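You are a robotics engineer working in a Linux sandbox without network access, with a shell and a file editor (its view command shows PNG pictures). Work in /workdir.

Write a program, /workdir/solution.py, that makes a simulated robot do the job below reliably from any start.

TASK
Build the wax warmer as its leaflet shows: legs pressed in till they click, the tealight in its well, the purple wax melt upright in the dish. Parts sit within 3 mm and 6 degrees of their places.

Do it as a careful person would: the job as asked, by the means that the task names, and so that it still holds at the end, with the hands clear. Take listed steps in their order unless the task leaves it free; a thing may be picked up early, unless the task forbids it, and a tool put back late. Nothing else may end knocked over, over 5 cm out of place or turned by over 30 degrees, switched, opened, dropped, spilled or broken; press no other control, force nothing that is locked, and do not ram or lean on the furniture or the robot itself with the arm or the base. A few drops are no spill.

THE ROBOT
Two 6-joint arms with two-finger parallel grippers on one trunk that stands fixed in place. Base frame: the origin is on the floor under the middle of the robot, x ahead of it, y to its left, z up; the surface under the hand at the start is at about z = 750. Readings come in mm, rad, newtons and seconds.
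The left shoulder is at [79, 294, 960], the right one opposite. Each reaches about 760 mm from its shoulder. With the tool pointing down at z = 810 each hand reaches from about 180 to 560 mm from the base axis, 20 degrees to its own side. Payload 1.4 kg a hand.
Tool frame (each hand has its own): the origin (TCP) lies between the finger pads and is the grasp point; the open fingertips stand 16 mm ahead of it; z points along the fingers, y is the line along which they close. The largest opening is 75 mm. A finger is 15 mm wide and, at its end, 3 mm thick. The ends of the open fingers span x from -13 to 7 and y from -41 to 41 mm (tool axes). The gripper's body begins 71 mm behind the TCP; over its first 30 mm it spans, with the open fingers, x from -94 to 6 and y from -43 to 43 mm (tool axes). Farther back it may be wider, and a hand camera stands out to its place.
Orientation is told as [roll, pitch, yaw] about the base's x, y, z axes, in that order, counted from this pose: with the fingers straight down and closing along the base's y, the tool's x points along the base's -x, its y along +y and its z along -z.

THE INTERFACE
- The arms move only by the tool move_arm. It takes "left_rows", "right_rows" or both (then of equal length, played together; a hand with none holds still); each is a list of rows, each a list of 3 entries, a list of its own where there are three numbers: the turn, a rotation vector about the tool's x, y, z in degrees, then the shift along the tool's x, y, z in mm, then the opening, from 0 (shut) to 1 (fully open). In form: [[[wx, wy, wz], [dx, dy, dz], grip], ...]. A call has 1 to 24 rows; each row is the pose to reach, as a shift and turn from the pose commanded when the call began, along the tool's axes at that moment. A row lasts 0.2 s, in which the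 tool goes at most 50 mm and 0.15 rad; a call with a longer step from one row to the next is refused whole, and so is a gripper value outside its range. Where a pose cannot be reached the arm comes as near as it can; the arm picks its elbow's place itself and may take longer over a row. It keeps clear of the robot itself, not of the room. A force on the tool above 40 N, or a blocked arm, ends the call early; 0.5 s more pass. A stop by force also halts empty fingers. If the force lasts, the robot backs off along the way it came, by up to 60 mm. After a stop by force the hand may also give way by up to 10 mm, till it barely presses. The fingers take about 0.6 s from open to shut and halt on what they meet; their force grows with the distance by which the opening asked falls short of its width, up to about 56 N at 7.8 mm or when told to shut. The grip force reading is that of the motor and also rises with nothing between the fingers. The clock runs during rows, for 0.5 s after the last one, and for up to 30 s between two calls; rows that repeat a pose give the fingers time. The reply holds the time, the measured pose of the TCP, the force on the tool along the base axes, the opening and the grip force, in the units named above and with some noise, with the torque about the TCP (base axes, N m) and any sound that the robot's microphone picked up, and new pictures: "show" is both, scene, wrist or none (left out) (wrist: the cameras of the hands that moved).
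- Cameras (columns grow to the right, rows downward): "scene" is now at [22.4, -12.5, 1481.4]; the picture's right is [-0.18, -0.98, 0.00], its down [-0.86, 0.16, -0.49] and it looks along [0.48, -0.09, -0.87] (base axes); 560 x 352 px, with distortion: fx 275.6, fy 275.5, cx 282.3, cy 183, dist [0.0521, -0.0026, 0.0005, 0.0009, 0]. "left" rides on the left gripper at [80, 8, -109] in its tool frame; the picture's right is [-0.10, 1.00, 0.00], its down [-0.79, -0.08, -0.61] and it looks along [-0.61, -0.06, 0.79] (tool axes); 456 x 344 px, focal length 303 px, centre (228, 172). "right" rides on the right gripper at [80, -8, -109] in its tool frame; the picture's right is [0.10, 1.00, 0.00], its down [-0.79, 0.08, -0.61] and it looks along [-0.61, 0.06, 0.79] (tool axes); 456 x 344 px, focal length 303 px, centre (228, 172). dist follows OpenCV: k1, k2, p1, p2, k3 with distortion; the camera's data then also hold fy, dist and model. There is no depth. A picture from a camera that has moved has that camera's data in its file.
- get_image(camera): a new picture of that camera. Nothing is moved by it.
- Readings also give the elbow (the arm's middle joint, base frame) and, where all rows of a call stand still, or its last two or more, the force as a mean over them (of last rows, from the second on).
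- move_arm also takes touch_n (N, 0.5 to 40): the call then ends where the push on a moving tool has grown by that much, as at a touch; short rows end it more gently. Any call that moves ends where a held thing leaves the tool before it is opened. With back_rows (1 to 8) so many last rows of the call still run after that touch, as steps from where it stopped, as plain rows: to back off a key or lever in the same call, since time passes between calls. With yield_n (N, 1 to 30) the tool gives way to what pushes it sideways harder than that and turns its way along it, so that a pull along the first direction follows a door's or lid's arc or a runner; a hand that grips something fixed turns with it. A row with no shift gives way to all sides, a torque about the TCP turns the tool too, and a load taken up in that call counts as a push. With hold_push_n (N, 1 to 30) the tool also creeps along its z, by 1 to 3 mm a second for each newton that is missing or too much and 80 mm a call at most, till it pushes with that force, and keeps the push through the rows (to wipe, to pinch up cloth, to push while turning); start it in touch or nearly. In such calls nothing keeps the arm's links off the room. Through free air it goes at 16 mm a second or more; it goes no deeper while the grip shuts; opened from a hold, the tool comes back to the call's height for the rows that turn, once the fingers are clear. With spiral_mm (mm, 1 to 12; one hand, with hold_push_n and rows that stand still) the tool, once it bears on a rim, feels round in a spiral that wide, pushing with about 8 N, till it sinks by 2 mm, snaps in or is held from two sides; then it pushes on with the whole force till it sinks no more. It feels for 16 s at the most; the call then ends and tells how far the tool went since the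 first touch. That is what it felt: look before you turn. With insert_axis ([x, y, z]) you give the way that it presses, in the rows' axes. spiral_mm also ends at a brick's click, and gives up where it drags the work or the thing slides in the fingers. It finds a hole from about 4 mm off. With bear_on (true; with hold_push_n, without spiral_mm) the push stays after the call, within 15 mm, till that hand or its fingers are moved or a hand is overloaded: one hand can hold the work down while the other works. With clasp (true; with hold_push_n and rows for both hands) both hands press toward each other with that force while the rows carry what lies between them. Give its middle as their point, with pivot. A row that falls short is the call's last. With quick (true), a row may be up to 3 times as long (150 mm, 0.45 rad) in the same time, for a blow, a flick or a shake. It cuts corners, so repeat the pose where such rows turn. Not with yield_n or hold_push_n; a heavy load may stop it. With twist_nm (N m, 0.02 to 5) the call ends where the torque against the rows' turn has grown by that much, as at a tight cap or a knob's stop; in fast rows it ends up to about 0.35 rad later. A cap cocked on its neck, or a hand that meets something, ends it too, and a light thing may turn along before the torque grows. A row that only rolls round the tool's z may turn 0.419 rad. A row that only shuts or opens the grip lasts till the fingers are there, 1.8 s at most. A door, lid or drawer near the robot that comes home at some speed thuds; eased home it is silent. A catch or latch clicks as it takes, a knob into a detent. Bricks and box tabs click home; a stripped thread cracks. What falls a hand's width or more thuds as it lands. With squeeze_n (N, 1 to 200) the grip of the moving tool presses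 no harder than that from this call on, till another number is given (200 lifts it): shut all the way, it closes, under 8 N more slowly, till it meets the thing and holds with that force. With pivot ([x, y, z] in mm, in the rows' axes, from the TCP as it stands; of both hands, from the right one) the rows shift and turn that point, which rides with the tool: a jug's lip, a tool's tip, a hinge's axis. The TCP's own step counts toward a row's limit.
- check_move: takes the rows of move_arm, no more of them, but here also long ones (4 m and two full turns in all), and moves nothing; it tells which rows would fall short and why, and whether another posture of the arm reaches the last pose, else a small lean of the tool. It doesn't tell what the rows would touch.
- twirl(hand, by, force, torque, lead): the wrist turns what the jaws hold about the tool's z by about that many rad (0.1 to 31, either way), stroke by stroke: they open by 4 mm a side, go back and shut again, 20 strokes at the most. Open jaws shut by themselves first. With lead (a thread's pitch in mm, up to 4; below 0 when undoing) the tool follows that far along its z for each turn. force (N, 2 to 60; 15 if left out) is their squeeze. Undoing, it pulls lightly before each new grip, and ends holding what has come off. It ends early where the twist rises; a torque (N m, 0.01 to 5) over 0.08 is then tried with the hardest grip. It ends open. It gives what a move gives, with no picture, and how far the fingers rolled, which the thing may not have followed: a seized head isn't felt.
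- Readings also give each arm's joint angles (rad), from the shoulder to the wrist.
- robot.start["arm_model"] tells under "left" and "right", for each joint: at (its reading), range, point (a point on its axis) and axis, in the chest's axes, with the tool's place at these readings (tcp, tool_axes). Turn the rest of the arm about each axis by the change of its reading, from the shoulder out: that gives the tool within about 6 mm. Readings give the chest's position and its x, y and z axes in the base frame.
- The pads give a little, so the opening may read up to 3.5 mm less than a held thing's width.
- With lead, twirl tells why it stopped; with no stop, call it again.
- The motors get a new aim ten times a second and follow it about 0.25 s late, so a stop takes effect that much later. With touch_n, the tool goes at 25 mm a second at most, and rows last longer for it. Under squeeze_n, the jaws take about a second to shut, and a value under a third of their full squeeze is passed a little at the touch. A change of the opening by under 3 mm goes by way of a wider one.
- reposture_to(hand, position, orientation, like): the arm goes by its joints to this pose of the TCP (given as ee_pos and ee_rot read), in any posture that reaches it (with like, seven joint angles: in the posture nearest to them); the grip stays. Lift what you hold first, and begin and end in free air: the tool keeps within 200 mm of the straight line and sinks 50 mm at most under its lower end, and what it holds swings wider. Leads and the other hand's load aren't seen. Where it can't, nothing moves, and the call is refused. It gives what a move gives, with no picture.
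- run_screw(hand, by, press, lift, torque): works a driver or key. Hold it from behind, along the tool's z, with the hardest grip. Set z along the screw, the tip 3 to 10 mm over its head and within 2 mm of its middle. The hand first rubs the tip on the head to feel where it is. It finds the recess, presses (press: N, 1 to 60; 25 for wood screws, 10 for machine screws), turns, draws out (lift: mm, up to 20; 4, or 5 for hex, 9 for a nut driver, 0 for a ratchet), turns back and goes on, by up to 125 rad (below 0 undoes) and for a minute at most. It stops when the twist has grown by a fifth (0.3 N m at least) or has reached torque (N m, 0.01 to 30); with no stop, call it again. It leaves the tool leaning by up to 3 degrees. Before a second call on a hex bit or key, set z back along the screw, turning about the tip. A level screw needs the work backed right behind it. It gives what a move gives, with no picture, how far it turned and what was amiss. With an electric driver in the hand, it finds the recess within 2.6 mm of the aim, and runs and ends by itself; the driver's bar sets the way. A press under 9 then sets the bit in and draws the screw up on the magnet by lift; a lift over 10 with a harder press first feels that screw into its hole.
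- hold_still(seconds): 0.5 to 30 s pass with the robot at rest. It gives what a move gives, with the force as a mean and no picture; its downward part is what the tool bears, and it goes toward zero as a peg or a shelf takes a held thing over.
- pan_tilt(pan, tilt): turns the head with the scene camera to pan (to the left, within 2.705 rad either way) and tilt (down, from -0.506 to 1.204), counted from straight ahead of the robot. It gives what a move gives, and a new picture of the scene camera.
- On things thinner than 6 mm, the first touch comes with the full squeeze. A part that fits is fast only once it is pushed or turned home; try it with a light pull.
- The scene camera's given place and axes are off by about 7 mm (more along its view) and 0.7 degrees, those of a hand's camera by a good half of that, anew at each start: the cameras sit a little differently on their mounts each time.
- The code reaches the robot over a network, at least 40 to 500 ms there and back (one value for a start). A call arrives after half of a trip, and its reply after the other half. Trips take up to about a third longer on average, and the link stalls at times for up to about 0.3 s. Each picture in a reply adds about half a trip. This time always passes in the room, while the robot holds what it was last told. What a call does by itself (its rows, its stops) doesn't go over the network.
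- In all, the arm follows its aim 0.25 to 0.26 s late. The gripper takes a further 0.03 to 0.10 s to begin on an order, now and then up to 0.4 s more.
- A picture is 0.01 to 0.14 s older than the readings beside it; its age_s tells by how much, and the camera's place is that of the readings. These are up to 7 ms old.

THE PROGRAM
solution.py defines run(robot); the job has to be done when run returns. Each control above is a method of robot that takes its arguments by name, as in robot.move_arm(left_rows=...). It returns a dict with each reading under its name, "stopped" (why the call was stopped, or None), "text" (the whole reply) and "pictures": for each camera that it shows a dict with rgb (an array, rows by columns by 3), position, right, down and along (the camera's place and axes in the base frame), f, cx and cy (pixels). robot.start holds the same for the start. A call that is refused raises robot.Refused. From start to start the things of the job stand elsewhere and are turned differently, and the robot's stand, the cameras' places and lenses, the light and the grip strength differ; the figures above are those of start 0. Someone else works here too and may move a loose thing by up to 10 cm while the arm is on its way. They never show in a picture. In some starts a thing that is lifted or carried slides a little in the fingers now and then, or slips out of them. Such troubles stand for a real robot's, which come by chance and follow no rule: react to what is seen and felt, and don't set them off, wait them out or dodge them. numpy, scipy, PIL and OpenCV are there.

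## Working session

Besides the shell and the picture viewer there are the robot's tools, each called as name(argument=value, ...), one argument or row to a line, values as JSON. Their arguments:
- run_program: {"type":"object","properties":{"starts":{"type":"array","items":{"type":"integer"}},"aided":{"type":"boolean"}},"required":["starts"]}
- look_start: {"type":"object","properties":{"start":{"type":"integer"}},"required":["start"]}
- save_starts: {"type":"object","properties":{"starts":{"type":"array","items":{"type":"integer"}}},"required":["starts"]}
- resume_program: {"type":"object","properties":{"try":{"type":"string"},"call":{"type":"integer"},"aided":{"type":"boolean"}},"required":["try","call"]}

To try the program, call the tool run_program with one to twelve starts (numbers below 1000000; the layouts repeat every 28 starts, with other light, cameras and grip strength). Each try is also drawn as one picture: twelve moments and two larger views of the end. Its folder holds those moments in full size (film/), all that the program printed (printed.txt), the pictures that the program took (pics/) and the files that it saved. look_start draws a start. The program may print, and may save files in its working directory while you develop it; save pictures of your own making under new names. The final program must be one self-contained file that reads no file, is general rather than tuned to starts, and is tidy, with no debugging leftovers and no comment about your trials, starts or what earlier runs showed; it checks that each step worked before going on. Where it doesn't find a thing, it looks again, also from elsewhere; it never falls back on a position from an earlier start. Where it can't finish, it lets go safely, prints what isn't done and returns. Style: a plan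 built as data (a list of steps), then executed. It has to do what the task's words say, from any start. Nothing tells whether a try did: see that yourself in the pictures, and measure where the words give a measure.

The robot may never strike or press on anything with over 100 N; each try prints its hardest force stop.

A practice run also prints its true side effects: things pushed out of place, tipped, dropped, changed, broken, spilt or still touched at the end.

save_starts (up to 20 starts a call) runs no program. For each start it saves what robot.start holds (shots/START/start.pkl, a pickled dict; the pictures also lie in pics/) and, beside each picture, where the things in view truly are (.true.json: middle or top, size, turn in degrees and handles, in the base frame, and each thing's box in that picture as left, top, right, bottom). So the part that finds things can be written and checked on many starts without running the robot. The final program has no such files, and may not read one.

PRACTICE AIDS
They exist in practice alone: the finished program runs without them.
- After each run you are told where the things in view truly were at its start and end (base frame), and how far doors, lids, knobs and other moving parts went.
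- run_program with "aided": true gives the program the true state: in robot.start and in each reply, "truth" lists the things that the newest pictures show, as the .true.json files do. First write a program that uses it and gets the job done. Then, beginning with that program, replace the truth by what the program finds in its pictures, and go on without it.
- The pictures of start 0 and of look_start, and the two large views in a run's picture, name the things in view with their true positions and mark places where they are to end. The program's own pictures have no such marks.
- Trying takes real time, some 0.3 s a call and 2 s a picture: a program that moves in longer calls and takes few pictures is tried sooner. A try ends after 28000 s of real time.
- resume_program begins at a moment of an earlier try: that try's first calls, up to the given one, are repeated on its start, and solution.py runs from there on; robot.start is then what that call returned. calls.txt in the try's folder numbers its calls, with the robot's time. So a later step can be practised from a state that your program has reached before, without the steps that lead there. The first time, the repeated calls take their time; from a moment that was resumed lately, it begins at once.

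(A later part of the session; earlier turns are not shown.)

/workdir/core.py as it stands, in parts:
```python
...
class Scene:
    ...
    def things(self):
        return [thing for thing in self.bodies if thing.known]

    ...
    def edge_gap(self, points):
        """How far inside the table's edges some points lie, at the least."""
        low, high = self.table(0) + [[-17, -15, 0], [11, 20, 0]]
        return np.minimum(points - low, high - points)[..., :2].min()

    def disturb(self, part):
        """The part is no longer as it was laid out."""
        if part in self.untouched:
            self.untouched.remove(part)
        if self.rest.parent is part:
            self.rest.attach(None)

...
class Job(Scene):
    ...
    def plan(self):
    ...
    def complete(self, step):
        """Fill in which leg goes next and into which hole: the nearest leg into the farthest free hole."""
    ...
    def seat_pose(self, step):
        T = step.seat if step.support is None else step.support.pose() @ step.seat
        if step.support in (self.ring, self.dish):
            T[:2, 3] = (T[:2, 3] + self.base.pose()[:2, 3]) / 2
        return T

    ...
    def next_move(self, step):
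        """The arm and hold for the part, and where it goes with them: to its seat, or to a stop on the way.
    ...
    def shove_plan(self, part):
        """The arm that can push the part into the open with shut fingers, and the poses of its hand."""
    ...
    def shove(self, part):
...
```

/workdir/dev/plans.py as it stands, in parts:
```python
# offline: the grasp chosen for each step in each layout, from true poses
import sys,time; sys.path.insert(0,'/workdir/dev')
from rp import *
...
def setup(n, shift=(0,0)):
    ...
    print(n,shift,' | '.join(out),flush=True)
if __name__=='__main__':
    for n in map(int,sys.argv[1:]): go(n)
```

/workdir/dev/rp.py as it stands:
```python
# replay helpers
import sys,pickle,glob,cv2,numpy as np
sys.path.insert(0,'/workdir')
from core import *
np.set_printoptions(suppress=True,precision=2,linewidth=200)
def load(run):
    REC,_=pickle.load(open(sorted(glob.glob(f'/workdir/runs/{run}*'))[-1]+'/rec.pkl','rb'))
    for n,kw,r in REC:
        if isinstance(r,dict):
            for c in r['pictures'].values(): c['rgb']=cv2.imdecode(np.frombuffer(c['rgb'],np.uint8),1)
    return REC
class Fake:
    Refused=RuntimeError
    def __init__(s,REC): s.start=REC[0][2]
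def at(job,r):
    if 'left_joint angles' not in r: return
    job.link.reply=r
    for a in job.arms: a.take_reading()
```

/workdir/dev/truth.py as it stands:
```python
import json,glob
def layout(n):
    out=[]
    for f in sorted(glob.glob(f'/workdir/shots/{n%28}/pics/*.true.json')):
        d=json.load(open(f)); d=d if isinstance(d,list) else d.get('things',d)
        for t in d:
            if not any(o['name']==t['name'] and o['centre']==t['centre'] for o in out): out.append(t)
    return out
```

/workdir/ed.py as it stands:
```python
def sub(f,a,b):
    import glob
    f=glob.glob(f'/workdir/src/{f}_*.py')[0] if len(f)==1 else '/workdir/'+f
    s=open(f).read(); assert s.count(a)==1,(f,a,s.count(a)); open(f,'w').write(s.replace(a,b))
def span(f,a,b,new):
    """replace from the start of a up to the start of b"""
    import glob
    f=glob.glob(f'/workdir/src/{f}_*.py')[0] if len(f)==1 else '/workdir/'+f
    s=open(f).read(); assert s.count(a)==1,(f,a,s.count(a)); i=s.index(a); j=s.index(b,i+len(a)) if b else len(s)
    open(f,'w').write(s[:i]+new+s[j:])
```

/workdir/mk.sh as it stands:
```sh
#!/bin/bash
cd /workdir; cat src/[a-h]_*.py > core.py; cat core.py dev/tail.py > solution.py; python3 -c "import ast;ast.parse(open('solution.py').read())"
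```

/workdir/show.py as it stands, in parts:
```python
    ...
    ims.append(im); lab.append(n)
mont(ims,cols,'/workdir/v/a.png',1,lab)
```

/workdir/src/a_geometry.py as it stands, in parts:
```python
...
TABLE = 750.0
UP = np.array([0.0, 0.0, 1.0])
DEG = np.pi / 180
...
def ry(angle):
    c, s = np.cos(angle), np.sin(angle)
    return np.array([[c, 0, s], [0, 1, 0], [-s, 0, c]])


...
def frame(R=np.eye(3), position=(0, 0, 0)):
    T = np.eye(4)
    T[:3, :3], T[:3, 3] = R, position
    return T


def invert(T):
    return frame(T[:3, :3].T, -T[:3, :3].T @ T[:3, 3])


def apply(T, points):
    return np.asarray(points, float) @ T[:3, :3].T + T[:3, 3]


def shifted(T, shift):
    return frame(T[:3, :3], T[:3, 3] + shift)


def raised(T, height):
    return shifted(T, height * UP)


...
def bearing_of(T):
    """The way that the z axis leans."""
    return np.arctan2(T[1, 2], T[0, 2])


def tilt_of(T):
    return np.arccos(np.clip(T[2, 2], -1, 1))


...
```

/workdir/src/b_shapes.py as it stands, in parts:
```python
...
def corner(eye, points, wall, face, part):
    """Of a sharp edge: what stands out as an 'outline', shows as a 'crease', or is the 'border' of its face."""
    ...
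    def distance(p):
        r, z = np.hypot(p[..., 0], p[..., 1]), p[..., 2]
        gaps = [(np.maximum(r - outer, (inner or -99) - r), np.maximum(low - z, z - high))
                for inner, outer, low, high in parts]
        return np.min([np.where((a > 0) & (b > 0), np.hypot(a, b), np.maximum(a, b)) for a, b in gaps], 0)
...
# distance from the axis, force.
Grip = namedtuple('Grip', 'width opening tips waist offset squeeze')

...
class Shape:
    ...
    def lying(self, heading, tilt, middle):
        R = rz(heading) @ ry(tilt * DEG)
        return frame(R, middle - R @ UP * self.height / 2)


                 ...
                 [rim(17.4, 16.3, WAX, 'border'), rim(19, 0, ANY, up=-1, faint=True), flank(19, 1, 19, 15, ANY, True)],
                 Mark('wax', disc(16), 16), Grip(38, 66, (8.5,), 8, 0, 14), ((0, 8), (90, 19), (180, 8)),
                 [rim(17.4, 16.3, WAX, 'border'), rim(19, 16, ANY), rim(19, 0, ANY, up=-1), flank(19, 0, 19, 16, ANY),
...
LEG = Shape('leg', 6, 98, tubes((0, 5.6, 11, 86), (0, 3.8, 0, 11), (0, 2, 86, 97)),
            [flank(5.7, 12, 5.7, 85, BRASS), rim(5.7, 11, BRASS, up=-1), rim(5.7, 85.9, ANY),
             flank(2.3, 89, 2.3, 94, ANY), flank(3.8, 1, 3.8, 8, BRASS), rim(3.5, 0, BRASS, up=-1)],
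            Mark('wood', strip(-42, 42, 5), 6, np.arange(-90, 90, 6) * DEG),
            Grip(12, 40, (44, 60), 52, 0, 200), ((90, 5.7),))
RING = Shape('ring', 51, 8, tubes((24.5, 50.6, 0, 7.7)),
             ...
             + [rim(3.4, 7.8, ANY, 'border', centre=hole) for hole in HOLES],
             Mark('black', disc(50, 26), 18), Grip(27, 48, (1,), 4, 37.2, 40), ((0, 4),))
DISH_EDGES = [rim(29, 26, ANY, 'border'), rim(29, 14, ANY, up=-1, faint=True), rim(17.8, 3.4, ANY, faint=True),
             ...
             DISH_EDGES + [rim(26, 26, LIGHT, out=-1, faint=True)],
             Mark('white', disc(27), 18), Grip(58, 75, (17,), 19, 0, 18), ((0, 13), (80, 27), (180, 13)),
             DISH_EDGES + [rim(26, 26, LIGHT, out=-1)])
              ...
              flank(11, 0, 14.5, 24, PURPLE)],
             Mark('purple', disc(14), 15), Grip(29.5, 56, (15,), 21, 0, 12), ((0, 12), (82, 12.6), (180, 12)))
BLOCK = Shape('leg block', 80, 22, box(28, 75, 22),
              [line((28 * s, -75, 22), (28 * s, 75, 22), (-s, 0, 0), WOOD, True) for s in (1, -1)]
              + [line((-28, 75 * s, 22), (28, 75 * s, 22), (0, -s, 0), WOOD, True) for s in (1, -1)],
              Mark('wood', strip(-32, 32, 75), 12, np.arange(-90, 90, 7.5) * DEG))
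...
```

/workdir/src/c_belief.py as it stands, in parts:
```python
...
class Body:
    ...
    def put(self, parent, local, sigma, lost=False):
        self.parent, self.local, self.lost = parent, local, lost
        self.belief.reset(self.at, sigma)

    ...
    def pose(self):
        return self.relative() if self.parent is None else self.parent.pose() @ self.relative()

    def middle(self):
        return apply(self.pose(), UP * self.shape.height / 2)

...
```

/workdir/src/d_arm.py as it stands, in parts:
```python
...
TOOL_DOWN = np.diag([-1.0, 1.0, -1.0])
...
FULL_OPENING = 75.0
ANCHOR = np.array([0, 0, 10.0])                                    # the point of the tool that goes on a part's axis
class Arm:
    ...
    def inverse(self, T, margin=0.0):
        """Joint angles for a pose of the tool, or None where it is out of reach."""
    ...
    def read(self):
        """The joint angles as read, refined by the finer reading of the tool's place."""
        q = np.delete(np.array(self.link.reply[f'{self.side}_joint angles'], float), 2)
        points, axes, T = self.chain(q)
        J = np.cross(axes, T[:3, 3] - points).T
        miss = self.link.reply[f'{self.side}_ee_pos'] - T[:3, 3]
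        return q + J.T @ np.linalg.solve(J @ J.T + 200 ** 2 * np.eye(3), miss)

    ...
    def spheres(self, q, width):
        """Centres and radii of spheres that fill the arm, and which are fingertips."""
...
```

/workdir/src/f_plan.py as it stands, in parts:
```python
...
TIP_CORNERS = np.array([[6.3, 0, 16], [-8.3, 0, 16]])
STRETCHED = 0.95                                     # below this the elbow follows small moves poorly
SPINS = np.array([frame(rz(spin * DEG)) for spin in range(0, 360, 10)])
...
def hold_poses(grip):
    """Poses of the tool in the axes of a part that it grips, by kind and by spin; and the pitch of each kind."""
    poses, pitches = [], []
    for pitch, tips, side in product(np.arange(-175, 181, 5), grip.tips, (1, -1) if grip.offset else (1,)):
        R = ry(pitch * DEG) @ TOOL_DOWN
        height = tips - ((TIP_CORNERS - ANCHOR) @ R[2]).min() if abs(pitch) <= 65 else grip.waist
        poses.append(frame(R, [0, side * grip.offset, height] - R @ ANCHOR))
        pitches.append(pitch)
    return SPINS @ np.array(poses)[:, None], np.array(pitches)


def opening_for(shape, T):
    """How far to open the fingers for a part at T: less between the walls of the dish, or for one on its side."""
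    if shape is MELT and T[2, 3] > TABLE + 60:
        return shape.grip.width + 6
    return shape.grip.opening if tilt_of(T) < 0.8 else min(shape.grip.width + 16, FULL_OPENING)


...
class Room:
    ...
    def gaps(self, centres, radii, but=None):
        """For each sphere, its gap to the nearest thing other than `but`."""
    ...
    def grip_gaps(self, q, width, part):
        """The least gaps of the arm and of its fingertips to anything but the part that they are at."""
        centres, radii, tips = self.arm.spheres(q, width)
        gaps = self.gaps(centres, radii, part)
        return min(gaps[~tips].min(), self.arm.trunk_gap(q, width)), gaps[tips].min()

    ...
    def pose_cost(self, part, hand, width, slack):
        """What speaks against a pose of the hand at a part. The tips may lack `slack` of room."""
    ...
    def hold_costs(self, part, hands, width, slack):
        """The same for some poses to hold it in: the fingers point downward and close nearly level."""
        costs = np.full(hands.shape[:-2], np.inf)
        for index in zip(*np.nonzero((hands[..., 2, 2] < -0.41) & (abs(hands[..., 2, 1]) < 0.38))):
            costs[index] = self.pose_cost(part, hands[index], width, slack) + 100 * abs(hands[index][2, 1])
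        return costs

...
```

```bash
cd /workdir && cat > dev/legs.py <<'EOF'
# offline: what the planner makes of a leg that lies on the table near the way from its block to the base
import sys,time; sys.path.insert(0,'/workdir/dev')
from plans import *
def case(n,seed):
    job=setup(n)
    if not job: return None
    rng=np.random.default_rng(1000*n+seed)
    steps=job.plan(); k=1+rng.integers(3)
    for s in steps[:k]:
        s=job.complete(s); job.disturb(s.part); s.part.put(s.support,s.seat,np.zeros(6)); job.mounted.append(s.part)
    step=job.complete(steps[k]); leg=step.part
    a,b=leg.pose()[:3,3],job.seat_pose(step)[:3,3]
    for _ in range(500):
        p=a+(b-a)*rng.uniform(0,1)+np.r_[rng.normal(0,45,2),0]; p[2]=TABLE+5.7
        T=LEG.lying(rng.uniform(0,6.28),90,p); hull=apply(T,LEG.hull)
        if job.edge_gap(hull)>0 and all(t.distance(hull).min()>0 for t in job.things() if t is not leg): break
    leg.put(None,T,np.zeros(6))
    return job,step
def play(n,seed):
    c=case(n,seed)
    if not c: return
    job,step=c; leg=step.part; out=[]; t0=time.time(); m0=leg.middle(); b0=bearing_of(leg.pose())/DEG
    for i in range(6):
        try:
            arm,hold,move=job.next_move(step)
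            if arm is None:
                arm,hands=job.shove_plan(leg); d=(hands[-1]-hands[1])[:3,3]
                out.append(f'shove({d[0]:.0f},{d[1]:.0f})'); leg.put(None,shifted(leg.pose(),d),np.zeros(6)); continue
            tag=f"{arm.side[0]}{-round(np.arctan2(hold[2,0],-hold[2,2])/DEG)}/{apply(hold,ANCHOR)[2]:.0f}"
            if move is step: out.append(tag+' SEAT'); break
            if move.support: out.append(tag+' BLOCK'); break
            T=job.seat_pose(move); out.append(tag+f' down{tilt_of(T)/DEG:.0f}')
            mid=apply(T,49*UP); leg.put(None,LEG.lying(bearing_of(T),90,np.r_[mid[:2],TABLE+5.7]),np.zeros(6))
        except Mishap as m: out.append('FAIL'); break
    print(n,seed,f'({m0[0]:.0f},{m0[1]:.0f}) dir {b0:.0f} wall {job.corner()[0]:.0f}:',' > '.join(out),f'{time.time()-t0:.0f}s',flush=True)
if __name__=='__main__':
    a,b=map(int,sys.argv[1].split(':'))
    for n in map(int,sys.argv[2:]):
        for seed in range(a,b): play(n,seed)
EOF
export OMP_NUM_THREADS=1 OPENBLAS_NUM_THREADS=1; (timeout 500 python3 dev/legs.py 0:5 0 1 2 3 4 5 6 7 8 > /tmp/l1.txt 2>&1 &  timeout 500 python3 dev/legs.py 0:5 9 10 11 12 13 14 15 16 17 > /tmp/l2.txt 2>&1; wait); cat /tmp/l1.txt /tmp/l2.txt
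```

```text
0 0 (463,81) dir 49 wall 623: l-65/70 BLOCK 6s
0 1 (529,105) dir 48 wall 623: l-95/52 down90 > l65/68 SEAT 11s
0 2 (497,67) dir -144 wall 623: l60/68 SEAT 2s
0 3 (462,89) dir 102 wall 623: l-65/70 BLOCK 6s
0 4 (586,154) dir -141 wall 623: l-55/70 BLOCK 6s
1 0 (600,88) dir -170 wall 641: shove(-24,66) > l-60/70 BLOCK 4s
1 1 (467,-64) dir 46 wall 641: shove(-65,-25) > l-65/70 BLOCK 11s
1 2 (472,16) dir 132 wall 641: l-60/70 BLOCK 5s
1 3 (439,46) dir -89 wall 641: r-50/70 BLOCK 3s
1 4 (468,-11) dir -79 wall 641: r-80/52 down90 > l65/68 SEAT 19s
2 0 (480,28) dir -155 wall 641: l-60/70 BLOCK 3s
2 1 (448,32) dir 79 wall 641: l-60/70 BLOCK 3s
2 2 (487,-5) dir 39 wall 641: l-65/54 BLOCK 5s
2 3 (508,23) dir -7 wall 641: r120/52 down90 > r60/68 SEAT 13s
2 4 (621,56) dir 67 wall 641: shove(-2,70) > shove(-20,67) > shove(-1,30) > shove(-1,30) > shove(-16,-25) > l120/52 down90 25s
3 0 (568,-63) dir 100 wall 741: l-50/70 down90 > r65/68 SEAT 7s
3 1 (564,4) dir 24 wall 741: r120/52 down90 > r65/68 SEAT 7s
3 2 (494,-276) dir 114 wall 741: r65/68 SEAT 2s
3 3 (369,-30) dir -74 wall 741: r65/68 SEAT 3s
3 4 (540,-66) dir 145 wall 741: shove(-15,26) > r-65/70 down90 > r65/68 SEAT 13s
4 0 (397,-4) dir 76 wall 591: l65/68 SEAT 2s
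4 1 (432,48) dir 1 wall 591: l90/52 down90 > l65/68 SEAT 18s
4 2 (560,17) dir -70 wall 591: shove(-6,70) > shove(-6,70) > shove(3,30) > shove(-3,-30) > shove(3,30) > shove(-3,-30) 25s
4 3 (517,46) dir -160 wall 591: l-65/70 BLOCK 2s
4 4 (450,19) dir 45 wall 591: l-65/54 BLOCK 7s
5 0 (516,-40) dir 134 wall 641: l-60/70 BLOCK 5s
5 1 (565,22) dir 167 wall 641: l-60/70 BLOCK 3s
5 2 (393,34) dir -165 wall 641: shove(-17,-24) > l65/68 SEAT 7s
5 3 (556,-60) dir -84 wall 641: r90/52 down90 > r65/68 SEAT 12s
5 4 (482,-20) dir 24 wall 641: r105/52 down90 > r65/68 SEAT 14s
6 0 (313,126) dir -113 wall 540: l65/68 SEAT 3s
6 1 (335,-6) dir -123 wall 540: l60/52 SEAT 3s
6 2 (339,43) dir -39 wall 540: r-60/70 BLOCK 5s
6 3 (315,120) dir 58 wall 540: l90/52 down90 > l65/68 SEAT 17s
6 4 (339,11) dir 98 wall 540: l-65/70 BLOCK 8s
7 0 (610,-54) dir -84 wall 641: FAIL 8s
7 1 (605,145) dir 135 wall 641: l-50/70 BLOCK 5s
7 2 (603,128) dir -103 wall 641: shove(18,24) > shove(1,-30) > shove(-6,29) > shove(1,-30) > shove(-6,29) > shove(1,-30) 36s
7 3 (568,60) dir -179 wall 641: l-65/70 BLOCK 2s
7 4 (612,-29) dir 64 wall 641: shove(-6,-29) > shove(6,29) > shove(-6,-29) > shove(6,29) > shove(-6,-29) > shove(6,29) 13s
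8 0 (525,-27) dir -58 wall 641: r-65/70 BLOCK 3s
8 1 (433,-24) dir -13 wall 641: l100/52 down90 > r65/68 SEAT 13s
8 2 (512,-56) dir -44 wall 641: r-90/52 down90 > r60/52 SEAT 19s
8 3 (548,-21) dir 178 wall 641: l-60/70 BLOCK 3s
8 4 (452,15) dir -102 wall 641: r-60/70 BLOCK 5s
9 0 (595,-46) dir 161 wall 691: r-55/70 BLOCK 3s
9 1 (625,-237) dir -1 wall 691: FAIL 10s
9 2 (635,-80) dir -74 wall 691: shove(5,30) > shove(11,69) > shove(-46,53) > shove(-46,53) > shove(-66,23) > shove(-12,-27) 17s
9 3 (546,-224) dir 108 wall 691: r-70/52 down90 > r65/68 SEAT 9s
9 4 (482,-126) dir -162 wall 691: r-55/70 BLOCK 4s
10 0 (485,22) dir 61 wall 641: l-55/70 BLOCK 3s
10 1 (509,-119) dir 47 wall 641: FAIL 25s
10 2 (376,-65) dir -77 wall 641: r-95/52 down90 > r65/68 SEAT 18s
10 3 (560,-93) dir -157 wall 641: r-60/54 down90 > r65/68 SEAT 8s
10 4 (489,16) dir -95 wall 641: l110/52 down90 > l65/68 SEAT 14s
11 0 (631,-153) dir -12 wall 691: FAIL 3s
11 1 (585,-100) dir 95 wall 691: r-90/52 down90 > r65/68 SEAT 8s
11 2 (420,-158) dir -91 wall 691: r90/52 down90 > r65/68 SEAT 21s
11 3 (550,-120) dir -42 wall 691: r-95/52 down90 > r65/68 SEAT 9s
11 4 (554,-115) dir 166 wall 691: r-65/70 down90 > r65/68 SEAT 9s
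13 0 (504,78) dir -127 wall 591: r-50/70 BLOCK 8s
13 1 (480,78) dir -94 wall 591: r-60/70 BLOCK 5s
13 2 (403,62) dir -179 wall 591: l-55/70 BLOCK 8s
13 3 (456,41) dir 32 wall 591: l95/52 down90 > l60/52 SEAT 21s
13 4 (505,67) dir 81 wall 591: l-60/70 BLOCK 3s
14 0 (533,129) dir -177 wall 696: l-65/54 BLOCK 4s
14 1 (523,118) dir 56 wall 696: l-65/70 BLOCK 4s
14 2 (555,177) dir 103 wall 696: l55/53 SEAT 3s
14 3 (455,149) dir -51 wall 696: l120/52 down90 > l60/52 SEAT 10s
14 4 (418,150) dir -138 wall 696: l-60/70 BLOCK 4s
16 0 (657,3) dir 138 wall 691: FAIL 14s
16 1 (629,20) dir -169 wall 691: l-55/70 BLOCK 2s
16 2 (430,70) dir -133 wall 691: l65/68 SEAT 2s
16 3 (474,215) dir 107 wall 691: l90/52 down90 > l65/68 SEAT 16s
16 4 (574,-100) dir -91 wall 691: shove(30,5) > shove(27,12) > shove(-29,8) > shove(28,10) > shove(15,26) > shove(-13,-27) 61s
17 0 (556,-44) dir -69 wall 591: shove(11,-28) > FAIL 5s
17 1 (458,-2) dir -158 wall 591: l60/68 SEAT 1s
17 2 (423,-31) dir -94 wall 591: r-90/52 down90 > r65/68 SEAT 12s
17 3 (388,-12) dir 102 wall 591: l-60/70 BLOCK 6s
17 4 (385,31) dir -81 wall 591: r65/68 SEAT 2s
```

```bash
cd /workdir && cat > dev/legmap.py <<'EOF'
import sys; sys.path.insert(0,'/workdir/dev')
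from legs import *
def draw(job,leg,title):
    xs,ys=np.meshgrid(np.arange(800,200,-2.),np.arange(400,-400,-2.),indexing='ij')
    im=np.full(xs.shape+(3,),255,np.uint8)
    im[xs>job.corner()[0]]=120
    for z,col in ((3,(200,200,200)),(20,(160,190,160)),(60,(100,100,220)),(150,(60,60,160))):
        P=np.stack([xs,ys,0*xs+TABLE+z],-1)
        for t in job.things():
            if t is not leg: im[t.distance(P)<0]=col
    px=lambda p:(int((400-p[1])/2),int((800-p[0])/2))
    cv2.arrowedLine(im,px(leg.pose()[:3,3]),px(apply(leg.pose(),98*UP)),(0,0,0),3,tipLength=0.2)
    cv2.putText(im,title,(5,290),0,0.6,(0,0,0),1); im[0]=0; im[:,0]=0
    return im
ims=[]
for a in sys.argv[1:]:
    n,s=map(int,a.split('.')); job,step=case(n,s); ims.append(draw(job,step.part,a))
while len(ims)%4: ims.append(0*ims[0])
cv2.imwrite('/workdir/v/a.png',np.vstack([np.hstack(ims[i:i+4]) for i in range(0,len(ims),4)]))
EOF
python3 dev/legmap.py 2.4 4.2 7.0 7.2 7.4 9.1 9.2 10.1 11.0 16.0 16.4 17.0
```

```text
(no output)
```

View /workdir/v/a.png

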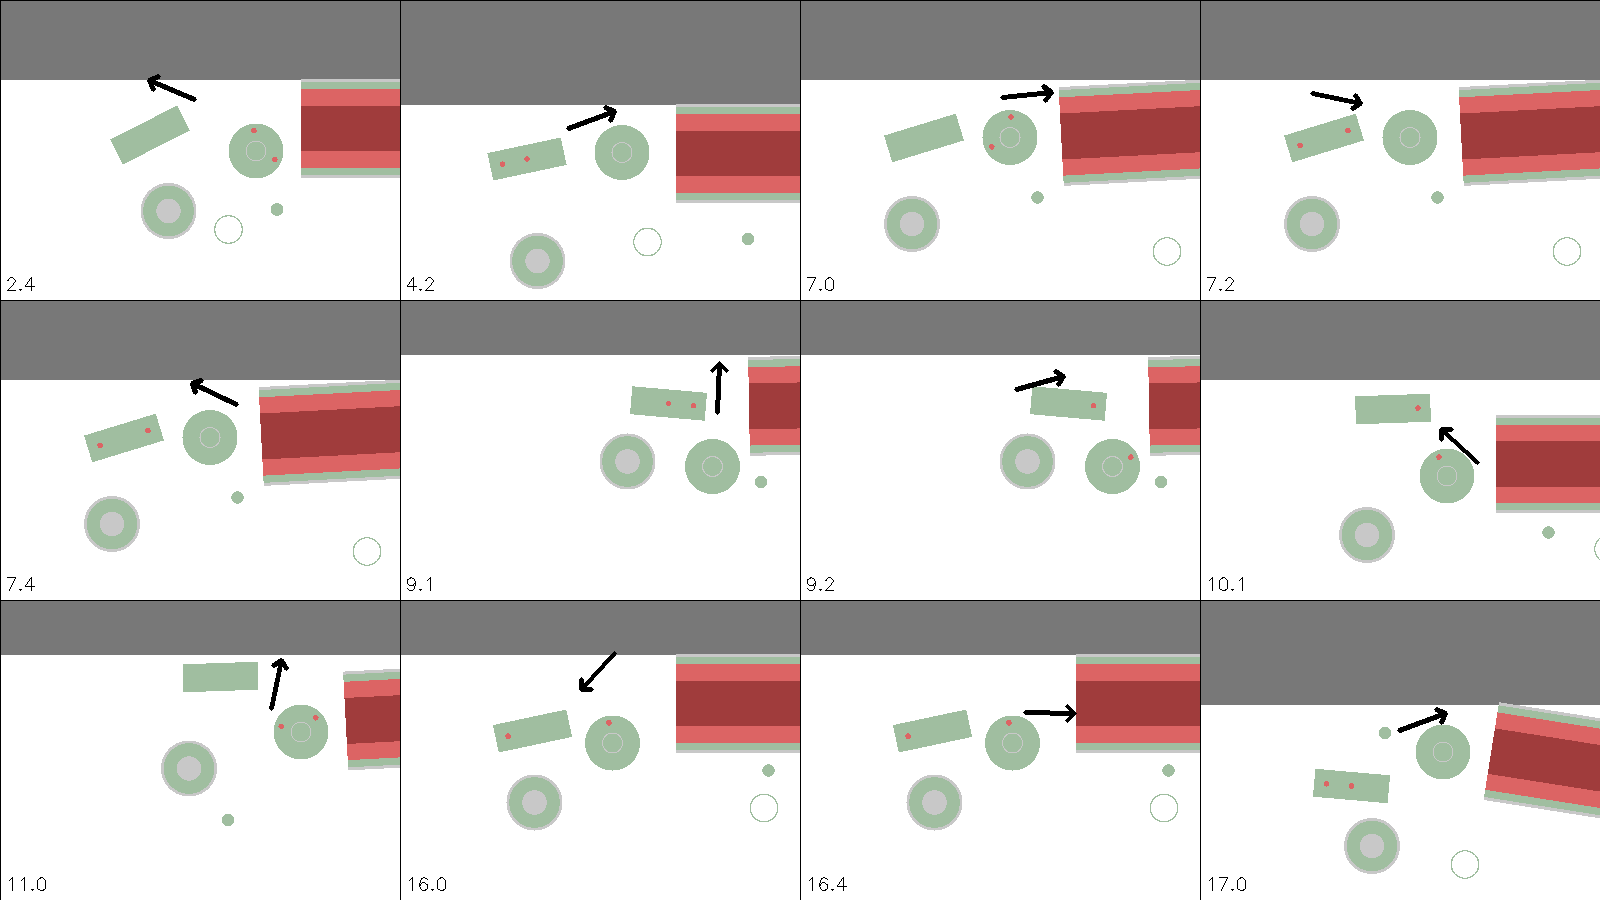

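```bash
cd /workdir && cat > dev/legwhy.py <<'EOF'
import sys; sys.path.insert(0,'/workdir/dev')
from legs import *
from collections import Counter
for a in sys.argv[1:]:
    n,s=map(int,a.split('.')); job,step=case(n,s); leg=step.part
    res=[]; why=Counter()
    for arm in job.arms:
        room=job.room(arm)
        for pitch,h in product(range(-175,181,10),(6,18,35,52,66,79)):
            R=ry(pitch*DEG)@TOOL_DOWN; hands=leg.pose()@SPINS@frame(R,np.array([0,0,h])-R@ANCHOR)
            for H in hands:
                if H[2,2]>-0.41 or abs(H[2,1])>0.66: continue
                q=arm.inverse(H,0.07)
                if q is None or q[2]<STRETCHED-0.3 or arm.inverse(raised(H,35),0.04) is None: why['ik']+=1; continue
                gap,tip=room.grip_gaps(q,22,leg)
                if gap<6: why['gap']+=1; continue
                c=room.pose_cost(leg,H,22,12)
                if c==np.inf: why['tip' if tip<-12 else 'lift']+=1; continue
                res.append((abs(H[2,1]),tip,gap,arm.side[0],pitch,h,c,q[2]))
    print(a,dict(why),len(res))
    for r in sorted(res,key=lambda r:(r[0]>0.38)+(r[1]<-5)+r[6]/1000)[:3]: print('    lean %.2f tip %.1f gap %.0f %s pitch %d h %d cost %.0f elbow %.2f'%r)
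EOF
export OMP_NUM_THREADS=1 OPENBLAS_NUM_THREADS=1; python3 dev/legwhy.py 2.4 4.2 7.0 7.2 7.4 9.1 9.2 10.1 11.0 16.0 16.4 17.0
```

```text
2.4 {'ik': 2437, 'gap': 299} 0
4.2 {'gap': 478, 'ik': 2249} 9
    lean 0.34 tip -4.7 gap 12 r pitch 85 h 35 cost 182 elbow 0.76
    lean 0.34 tip -4.7 gap 6 r pitch 85 h 52 cost 202 elbow 0.84
    lean 0.34 tip -4.7 gap 10 r pitch 85 h 18 cost 227 elbow 0.67
7.0 {'gap': 349, 'ik': 2387} 0
7.2 {'ik': 2348, 'gap': 387} 1
    lean 0.64 tip -9.1 gap 7 l pitch 105 h 6 cost 164 elbow 1.56
7.4 {'ik': 2444, 'gap': 292} 0
9.1 {'ik': 2504, 'gap': 232} 0
9.2 {'gap': 241, 'ik': 2490} 5
    lean 0.50 tip -7.8 gap 9 l pitch -125 h 6 cost 137 elbow 1.00
    lean 0.64 tip -9.1 gap 8 r pitch 105 h 6 cost 157 elbow 0.95
    lean 0.50 tip -6.6 gap 8 r pitch 95 h 6 cost 204 elbow 0.80
10.1 {'ik': 2200, 'gap': 536} 0
11.0 {'gap': 216, 'ik': 2517} 3
    lean 0.00 tip -2.4 gap 6 r pitch -125 h 66 cost 165 elbow 0.89
    lean 0.00 tip -2.0 gap 7 r pitch -115 h 35 cost 212 elbow 0.74
    lean 0.34 tip -6.3 gap 7 r pitch -125 h 35 cost 275 elbow 0.66
16.0 {'ik': 2566, 'gap': 169} 1
    lean 0.17 tip -4.5 gap 8 l pitch 55 h 79 cost 239 elbow 0.68
16.4 {'gap': 533, 'ik': 2203} 0
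17.0 {'gap': 547, 'ik': 2157} 32
    lean 0.34 tip -4.7 gap 13 r pitch 85 h 6 cost 103 elbow 1.13
    lean 0.34 tip -5.0 gap 11 r pitch 95 h 18 cost 116 elbow 1.03
    lean 0.17 tip -4.0 gap 9 l pitch -115 h 6 cost 117 elbow 1.08
```

```bash
cd /workdir && timeout 560 python3 dev/drops.py 02 03 040 041 042 043 044 2>&1 | cut -c1-120
```

```text
020_start2 387  melt move 2 9/21 dt 5.4 up 192 far 42 -> tilt 0 z 762.0 off 27
020_start4 268  ring move 2 12/20 dt 5.3 up 234 far 219 -> tilt 17 z 768.0 off 99
021_start4 51 light move 1 5/5 dt 2.5 up 33 far 2 -> tilt 0 z 758.0 off 4
021_start4 333  dish move 1 5/5 dt 2.7 up 37 far 4 -> tilt 0 z 763.0 off 11
Traceback (most recent call last):
  File "/workdir/dev/drops.py", line 6, in <module>
    R,_=pickle.load(open(d+'/rec.pkl','rb'))
                    ~~~~^^^^^^^^^^^^^^^^^^^
FileNotFoundError: [Errno 2] No such file or directory: '/workdir/runs/022_start3/rec.pkl'
```

```bash
cd /workdir && sed -i "s|    R,_=pickle.load(open(d+'/rec.pkl','rb'))|    try: R,_=pickle.load(open(d+'/rec.pkl','rb'))\n    except: print(d[14:],'no rec'); continue|" dev/drops.py; timeout 560 python3 dev/drops.py 02 03 040 041 042 043 044 2>&1 | cut -c1-120
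```

```text
020_start2 387  melt move 2 9/21 dt 5.4 up 192 far 42 -> tilt 0 z 762.0 off 27
020_start4 268  ring move 2 12/20 dt 5.3 up 234 far 219 -> tilt 17 z 768.0 off 99
021_start4 51 light move 1 5/5 dt 2.5 up 33 far 2 -> tilt 0 z 758.0 off 4
021_start4 333  dish move 1 5/5 dt 2.7 up 37 far 4 -> tilt 0 z 763.0 off 11
022_start3 no rec
024_start13 458  melt move 2 8/9 dt 4.3 up 150 far 63 -> tilt 180 z 762.0 off 105
024_start17 328  dish move 2 7/13 dt 6.8 up 114 far 58 -> tilt 0 z 763.0 off 49
027_start0 no rec
027_start9 no rec
031_start9 no rec
032_start3 no rec
033_start29 105 r leg move 2 7/14 dt 4.0 up 141 far 19 -> tilt 90 z 756.0 off 72
033_start29 150 r leg move 2 13/24 dt 5.3 up 111 far 42 -> tilt 90 z 756.0 off 23
033_start34 62 light move 9 12/24 dt 54.3 up 286 far 129 -> tilt 0 z 758.0 off 69
033_start35 314  dish move 2 1/24 dt 3.0 up 37 far 1 -> tilt 0 z 763.0 off 7
034_start29 116 r leg move 2 10/24 dt 6.9 up 132 far 6 -> tilt 90 z 756.0 off 22
034_start29 155 r leg move 2 19/24 dt 8.6 up 201 far 36 -> tilt 90 z 756.0 off 50
036_start34 438  dish move 43 20/20 dt 181.1 up 277 far 62 -> tilt 43 z 773.0 off 144
036_start65 279  ring move 2 7/15 dt 5.1 up 38 far 13 -> tilt 0 z 768.0 off 39
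036_start72 349  ring move 3 2/5 dt 7.1 up 53 far 62 -> tilt 10 z 763.0 off 24
036_start73 130 light move 45 5/5 dt 123.9 up 56 far 249 -> tilt 0 z 775.0 off 8
040_start124 266 r leg move 2 8/24 dt 7.5 up 118 far 2 -> tilt 105 z 765.0 off 67
040_start99 309  ring move 2 24/24 dt 9.1 up 57 far 149 -> tilt 0 z 754.0 off 19
040_start99 481  melt move 2 23/23 dt 8.8 up 52 far 148 -> tilt 83 z 763.0 off 23
041_start118 46 light move 1 5/5 dt 2.5 up 35 far 4 -> tilt 0 z 758.0 off 5
041_start129 49 light move 3 7/7 dt 16.4 up 56 far 252 -> tilt 0 z 775.0 off 7
041_start96 no rec
042_start184 408  melt move 2 7/24 dt 7.3 up 102 far 8 -> tilt 0 z 762.0 off 14
043_start197 359  melt move 2 13/16 dt 7.6 up 139 far 146 -> tilt 0 z 762.0 off 98
043_start203 373  dish move 2 19/24 dt 8.2 up 92 far 240 -> tilt 0 z 763.0 off 42
043_start211 388  melt move 2 24/24 dt 8.9 up 52 far 148 -> tilt 83 z 763.0 off 29
044_start208 370  dish move 2 8/8 dt 6.8 up 49 far 37 -> tilt 0 z 763.0 off 26
044_start239 258  ring move 1 5/5 dt 2.3 up 36 far 4 -> tilt 0 z 768.0 off 37
```

```bash
cd /workdir && grep "GRASP\|MISHAP\|WEIGH\|INJECT" runs/046_start261/dbg.txt | sed 's/  */ /g' | cut -c1-140 | sed -n 3,36p; echo; grep "GRASP\|MISHAP\|WEIGH\|INJECT" runs/046_start269/dbg.txt | sed 's/  */ /g' | cut -c1-140 | sed -n 3,22p
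```

```text
GRASP first leg pressed in right pitch 35 h 77 head -4 q [0.4 1. 1. 0.6 1.9 0.4] to [ 493.2 -251. 760.9] cpu 48
INJECT drop leg [ 493.1 -251.2 847. ]
MISHAP the right arm was stopped by an injected drop
 WEIGH leg merit 2.0 middle [ 526.7 -278.2 763.5] tilt 81 dir -170 on None cpu 70
 WEIGH leg merit 7.5 middle [ 536.4 -276. 756.7] tilt 86 dir -167 on None cpu 71
GRASP none
GRASP shove right [ 561.3 -253.1 767.8] [ 523.5 -259.1 767.8] tilt 48 head 17 cpu 90
 WEIGH leg merit 4.3 middle [ 537.3 -274.9 755.7] tilt 90 dir 12 on None cpu 110
 WEIGH leg merit 6.2 middle [ 538.1 -274.2 755.7] tilt 90 dir 12 on None cpu 112
GRASP none
GRASP shove right [ 564.5 -251.9 767.8] [ 526.4 -256.9 767.8] tilt 48 head 17 cpu 122
 WEIGH leg merit 5.5 middle [ 537.4 -275.7 755.7] tilt 90 dir 11 on None cpu 141
 WEIGH leg merit 4.3 middle [ 537.2 -275.1 755.7] tilt 90 dir 10 on None cpu 142
GRASP none
GRASP shove right [ 564. -253.6 767.8] [ 525.9 -257.7 767.8] tilt 48 head 17 cpu 156
 WEIGH leg merit 6.9 middle [ 536.8 -276.7 755.8] tilt 90 dir 9 on None cpu 175
GRASP none
GRASP shove right [ 460.8 -291.9 767.8] [ 527.9 -251.6 767.8] tilt 48 head 37 cpu 195
 WEIGH leg merit 10.7 middle [ 590.7 -266.1 756. ] tilt 92 dir -7 on None cpu 209
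 WEIGH leg merit 8.5 middle [ 591.4 -266.4 755.8] tilt 90 dir -8 on None cpu 209
GRASP none
GRASP shove right [ 536.2 -265.1 767.8] [ 570.4 -247.9 767.8] tilt 48 head 17 cpu 218
 WEIGH leg merit 10.0 middle [ 597.6 -243.7 755.9] tilt 90 dir -9 on None cpu 237
GRASP none
GRASP shove right [ 543.1 -250.1 767.8] [ 581.9 -245.8 767.8] tilt 48 head 20 cpu 248
 WEIGH leg merit 2.2 middle [ 641.9 -254.1 749.8] tilt 91 dir -7 on None cpu 269
 WEIGH leg merit 8.4 middle [ 603. -241.7 755.7] tilt 90 dir -9 on None cpu 269
GRASP none
MISHAP no hand can get at the leg
 WEIGH leg merit 9.5 middle [ 603.1 -241.9 755.8] tilt 90 dir -9 on None cpu 310
GRASP none
MISHAP no hand can get at the leg
 WEIGH leg merit 10.7 middle [ 602.6 -241.9 755.8] tilt 90 dir -9 on None cpu 334
GRASP none

INJECT drop tealight [503. -85.4 817.8]
MISHAP the left arm was stopped by an injected drop
 WEIGH tealight merit 12.1 middle [502.8 -82.7 775.8] tilt 1 dir 71 on None cpu 38
 WEIGH tealight merit 10.8 middle [502.9 -82.4 774.9] tilt 0 dir 60 on base cpu 42
GRASP first leg pressed in right pitch 35 h 61 head 55 q [ 0.7 0.7 1.7 0.2 1.4 -0.2] to [540.6 -68.6 760.7] cpu 56
INJECT drop leg [526.5 -43.1 859.8]
MISHAP the right arm was stopped by an injected drop
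 WEIGH leg merit -1.2 middle [526.1 -43. 860. ] tilt 1 dir -37 on None cpu 80
 WEIGH leg merit 3.9 middle [ 547.5 -107.5 777.4] tilt 82 dir -123 on None cpu 89
 WEIGH leg merit 8.8 middle [ 539.6 -110.3 781.4] tilt 84 dir -118 on None cpu 91
GRASP none
GRASP shove left [ 508.2 -151.3 790.7] [ 526.7 -117. 790.7] tilt 48 head -7 cpu 100
 WEIGH leg merit 6.4 middle [ 554.1 -110.6 773.9] tilt 88 dir -95 on None cpu 118
 WEIGH leg merit 7.0 middle [ 550.9 -109.7 776. ] tilt 89 dir -93 on None cpu 119
GRASP none
GRASP shove right [544.4 -45. 786.7] [529.8 -80.5 786.7] tilt 35 head 1 cpu 130
 WEIGH leg merit 9.2 middle [ 597.7 -118.9 755.8] tilt 90 dir -95 on None cpu 147
 WEIGH leg merit 9.9 middle [ 597.9 -118.6 755.8] tilt 90 dir -95 on None cpu 148
GRASP none
MISHAP no hand can get at the leg
```

```bash
cd /workdir && cat > /tmp/e1.py <<'EOF'
from ed import *
sub('b',"Grip = namedtuple('Grip', 'width opening tips waist offset squeeze')","Grip = namedtuple('Grip', 'width opening tips waists offset squeeze')")
sub('b',"Grip(38, 66, (8.5,), 8, 0, 14)","Grip(38, 66, (8.5,), (8,), 0, 14)")
sub('b',"Grip(12, 40, (44, 60), 52, 0, 200)","Grip(12, 40, (44, 60), (52, 18, 34, 76), 0, 200)")
sub('b',"Grip(27, 48, (1,), 4, 37.2, 40)","Grip(27, 48, (1,), (4,), 37.2, 40)")
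sub('b',"Grip(58, 75, (17,), 19, 0, 18)","Grip(58, 75, (17,), (19,), 0, 18)")
sub('b',"Grip(29.5, 56, (15,), 21, 0, 12)","Grip(29.5, 56, (15,), (21,), 0, 12)")
span('f',"    for pitch, tips, side in product(np.arange(-175","    return SPINS @","""    for pitch, side in product(np.arange(-175, 181, 5), (1, -1) if grip.offset else (1,)):
        R = ry(pitch * DEG) @ TOOL_DOWN
        lowest = ((TIP_CORNERS - ANCHOR) @ R[2]).min()
        for height in np.subtract(grip.tips, lowest) if abs(pitch) <= 65 else grip.waists:
            poses.append(frame(R, [0, side * grip.offset, height] - R @ ANCHOR))
            pitches.append(pitch)
""")
sub('f',"min(shape.grip.width + 16, FULL_OPENING)","min(1.3 * shape.grip.width + 6.5, FULL_OPENING)")
sub('f',"(abs(hands[..., 2, 1]) < 0.38)","(abs(hands[..., 2, 1]) < 0.52)")
EOF
python3 /tmp/e1.py 2>&1 || PYTHONPATH=. python3 /tmp/e1.py; ./mk.sh; python3 - <<'EOF'
import re
s=open('/workdir/dev/legs.py').read()
s=s.replace("    leg.put(None,T,np.zeros(6))\n    return","    if (n,seed) in REAL: T=LEG.lying(REAL[n,seed][1]*DEG,REAL[n,seed][2],np.array(REAL[n,seed][0]))\n    leg.put(None,T,np.zeros(6))\n    return")
s=s.replace("k=1+rng.integers(3)","k=1+rng.integers(3); k=1 if seed>=100 else k")
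s=s.replace("def case(","REAL={(9,100):((537.3,-274.9,755.7),12,90),(9,101):((537.3,-274.9,755.7),192,90),(17,100):((539.6,-110.3,781.4),-118,84),(17,101):((550.9,-109.7,777.7),-93,90)}\ndef case(")
s=s.replace("    a,b=map(int,sys.argv[1].split(':'))\n","    if '.' in sys.argv[1]:\n        for a in sys.argv[1:]: play(*map(int,a.split('.')))\n        sys.exit()\n    a,b=map(int,sys.argv[1].split(':'))\n")
open('/workdir/dev/legs.py','w').write(s)
EOF
export OMP_NUM_THREADS=1 OPENBLAS_NUM_THREADS=1; (python3 dev/legs.py 9.100 9.101 17.100 17.101 2.4 4.2 7.0 7.2 7.4 1.0 > /tmp/l1.txt 2>&1 & python3 dev/legs.py 9.1 9.2 10.1 11.0 16.0 16.4 17.0 1.1 3.4 5.2 > /tmp/l2.txt 2>&1; wait); cat /tmp/l1.txt /tmp/l2.txt
```

```text
9 100 (537,-275) dir 12 wall 691: shove(29,6) > shove(24,18) > shove(29,6) > FAIL 15s
9 101 (537,-275) dir -168 wall 691: shove(29,6) > shove(24,18) > shove(29,6) > FAIL 15s
17 100 (540,-110) dir -118 wall 591: l110/76 down90 > l65/68 SEAT 11s
17 101 (551,-110) dir -93 wall 591: l125/76 down90 > l65/52 SEAT 9s
2 4 (621,56) dir 67 wall 641: shove(-2,70) > l-90/18 down90 > l-60/54 BLOCK 17s
4 2 (560,17) dir -70 wall 591: r-85/34 down90 > l65/68 SEAT 9s
7 0 (610,-54) dir -84 wall 641: FAIL 8s
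7 2 (603,128) dir -103 wall 641: shove(18,24) > shove(1,-30) > shove(-6,29) > shove(1,-30) > shove(-6,29) > shove(1,-30) 32s
7 4 (612,-29) dir 64 wall 641: shove(-6,-29) > shove(6,29) > shove(-6,-29) > shove(6,29) > shove(-6,-29) > shove(6,29) 12s
1 0 (600,88) dir -170 wall 641: shove(-24,66) > l-60/70 BLOCK 4s
9 1 (625,-237) dir -1 wall 691: FAIL 9s
9 2 (635,-80) dir -74 wall 691: shove(5,30) > shove(11,69) > shove(-46,53) > l120/76 down90 > l60/52 SEAT 15s
10 1 (509,-119) dir 47 wall 641: FAIL 22s
11 0 (631,-153) dir -12 wall 691: r115/34 down90 > r65/68 SEAT 7s
16 0 (657,3) dir 138 wall 691: FAIL 13s
16 4 (574,-100) dir -91 wall 691: shove(30,5) > shove(27,12) > shove(-29,8) > shove(28,10) > shove(15,26) > shove(-13,-27) 56s
17 0 (556,-44) dir -69 wall 591: l120/18 down90 > r65/68 SEAT 10s
1 1 (467,-64) dir 46 wall 641: r100/18 down90 > r65/68 SEAT 18s
3 4 (540,-66) dir 145 wall 741: r-70/76 down90 > r65/68 SEAT 10s
5 2 (393,34) dir -165 wall 641: r-55/70 BLOCK 7s
```

```bash
cd /workdir && cat > dev/legwhy.py <<'EOF'
import sys; sys.path.insert(0,'/workdir/dev')
from legs import *
for a in sys.argv[1:]:
    n,s=map(int,a.split('.')); job,step=case(n,s); leg=step.part
    res=[]
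    for arm in job.arms:
        room=job.room(arm)
        for pitch,h in product(range(-175,181,10),(6,18,35,52,79)):
            R=ry(pitch*DEG)@TOOL_DOWN; hands=leg.pose()@SPINS@frame(R,np.array([0,0,h])-R@ANCHOR)
            for H in hands:
                if H[2,2]>-0.3 or abs(H[2,1])>0.52: continue
                q=arm.inverse(H,0.07)
                if q is None or q[2]<STRETCHED-0.3 or arm.inverse(raised(H,35),0.04) is None: continue
                c,r,tips=arm.spheres(q,22); g=room.gaps(c,r,leg); tip=g[tips].min(); g[tips]=99; i=g.argmin()
                names={t.shape.name:t.distance(c[i]) for t in job.things() if t is not leg}; names['wall']=job.corner()[0]-c[i][0]; names['table']=c[i][2]-750
                res.append((g[i],tip,abs(H[2,1]),arm.side[0],pitch,h,min(names,key=names.get),str(apply(invert(H),c[i]).round()),r[i]))
    print(a,'base',job.base.middle()[:2])
    for r in sorted(res,key=lambda r:-min(r[0],r[1]+12))[:2]: print('    gap %.1f tip %.1f lean %.2f %s pitch %d h %d %s %s r%.0f'%r)
EOF
export OMP_NUM_THREADS=1 OPENBLAS_NUM_THREADS=1; python3 dev/legwhy.py 9.100 7.0 7.2 7.4 9.1 10.1 16.0 16.4
```

```text
9.100 base [ 468. -224.]
    gap 4.8 tip -7.8 lean 0.50 r pitch -125 h 79 base [  88.    0. -116.] r28
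    gap 3.7 tip -5.3 lean 0.34 r pitch -105 h 35 leaflet [-13. -27. -80.] r20
7.0 base [526. -19.]
    gap -7.7 tip -4.7 lean 0.17 l pitch -135 h 6 wall [ -82.   42. -176.] r44
    gap -8.7 tip -7.8 lean 0.50 l pitch -125 h 79 leg [ -13.    0. -110.] r20
7.2 base [526. -19.]
    gap 4.1 tip -5.9 lean 0.34 l pitch 65 h 18 leg [ -13.   27. -110.] r20
    gap 4.0 tip -5.3 lean 0.34 l pitch 75 h 35 wall [  25.    0. -112.] r14
7.4 base [526. -19.]
    gap 2.3 tip -6.3 lean 0.50 l pitch 85 h 52 base [ -1. -18. -31.] r8
    gap 2.2 tip -6.3 lean 0.50 l pitch 85 h 35 base [ -1. -18. -31.] r8
9.1 base [ 468. -224.]
    gap 3.0 tip -2.4 lean 0.00 r pitch -125 h 79 leg [ -13.   27. -110.] r20
    gap 2.1 tip -1.4 lean 0.00 r pitch -105 h 6 leg [-44.  27. -80.] r20
10.1 base [449. -93.]
    gap -0.7 tip -11.9 lean 0.50 r pitch -115 h 6 base [ -1.  18. -31.] r8
    gap -2.3 tip -13.8 lean 0.50 l pitch 85 h 35 tealight [-11. -18. -31.] r8
16.0 base [515. -24.]
    gap 7.6 tip -4.5 lean 0.17 l pitch 55 h 79 leg block [  88.    0. -116.] r28
    gap -5.9 tip -6.3 lean 0.34 l pitch 55 h 79 tealight [ -44.  -27. -110.] r20
16.4 base [515. -24.]
    gap 2.1 tip -6.6 lean 0.50 r pitch 95 h 79 leaflet [  88.    0. -116.] r28
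    gap 1.3 tip -7.0 lean 0.50 l pitch -105 h 18 base [ -1. -18. -31.] r8
```

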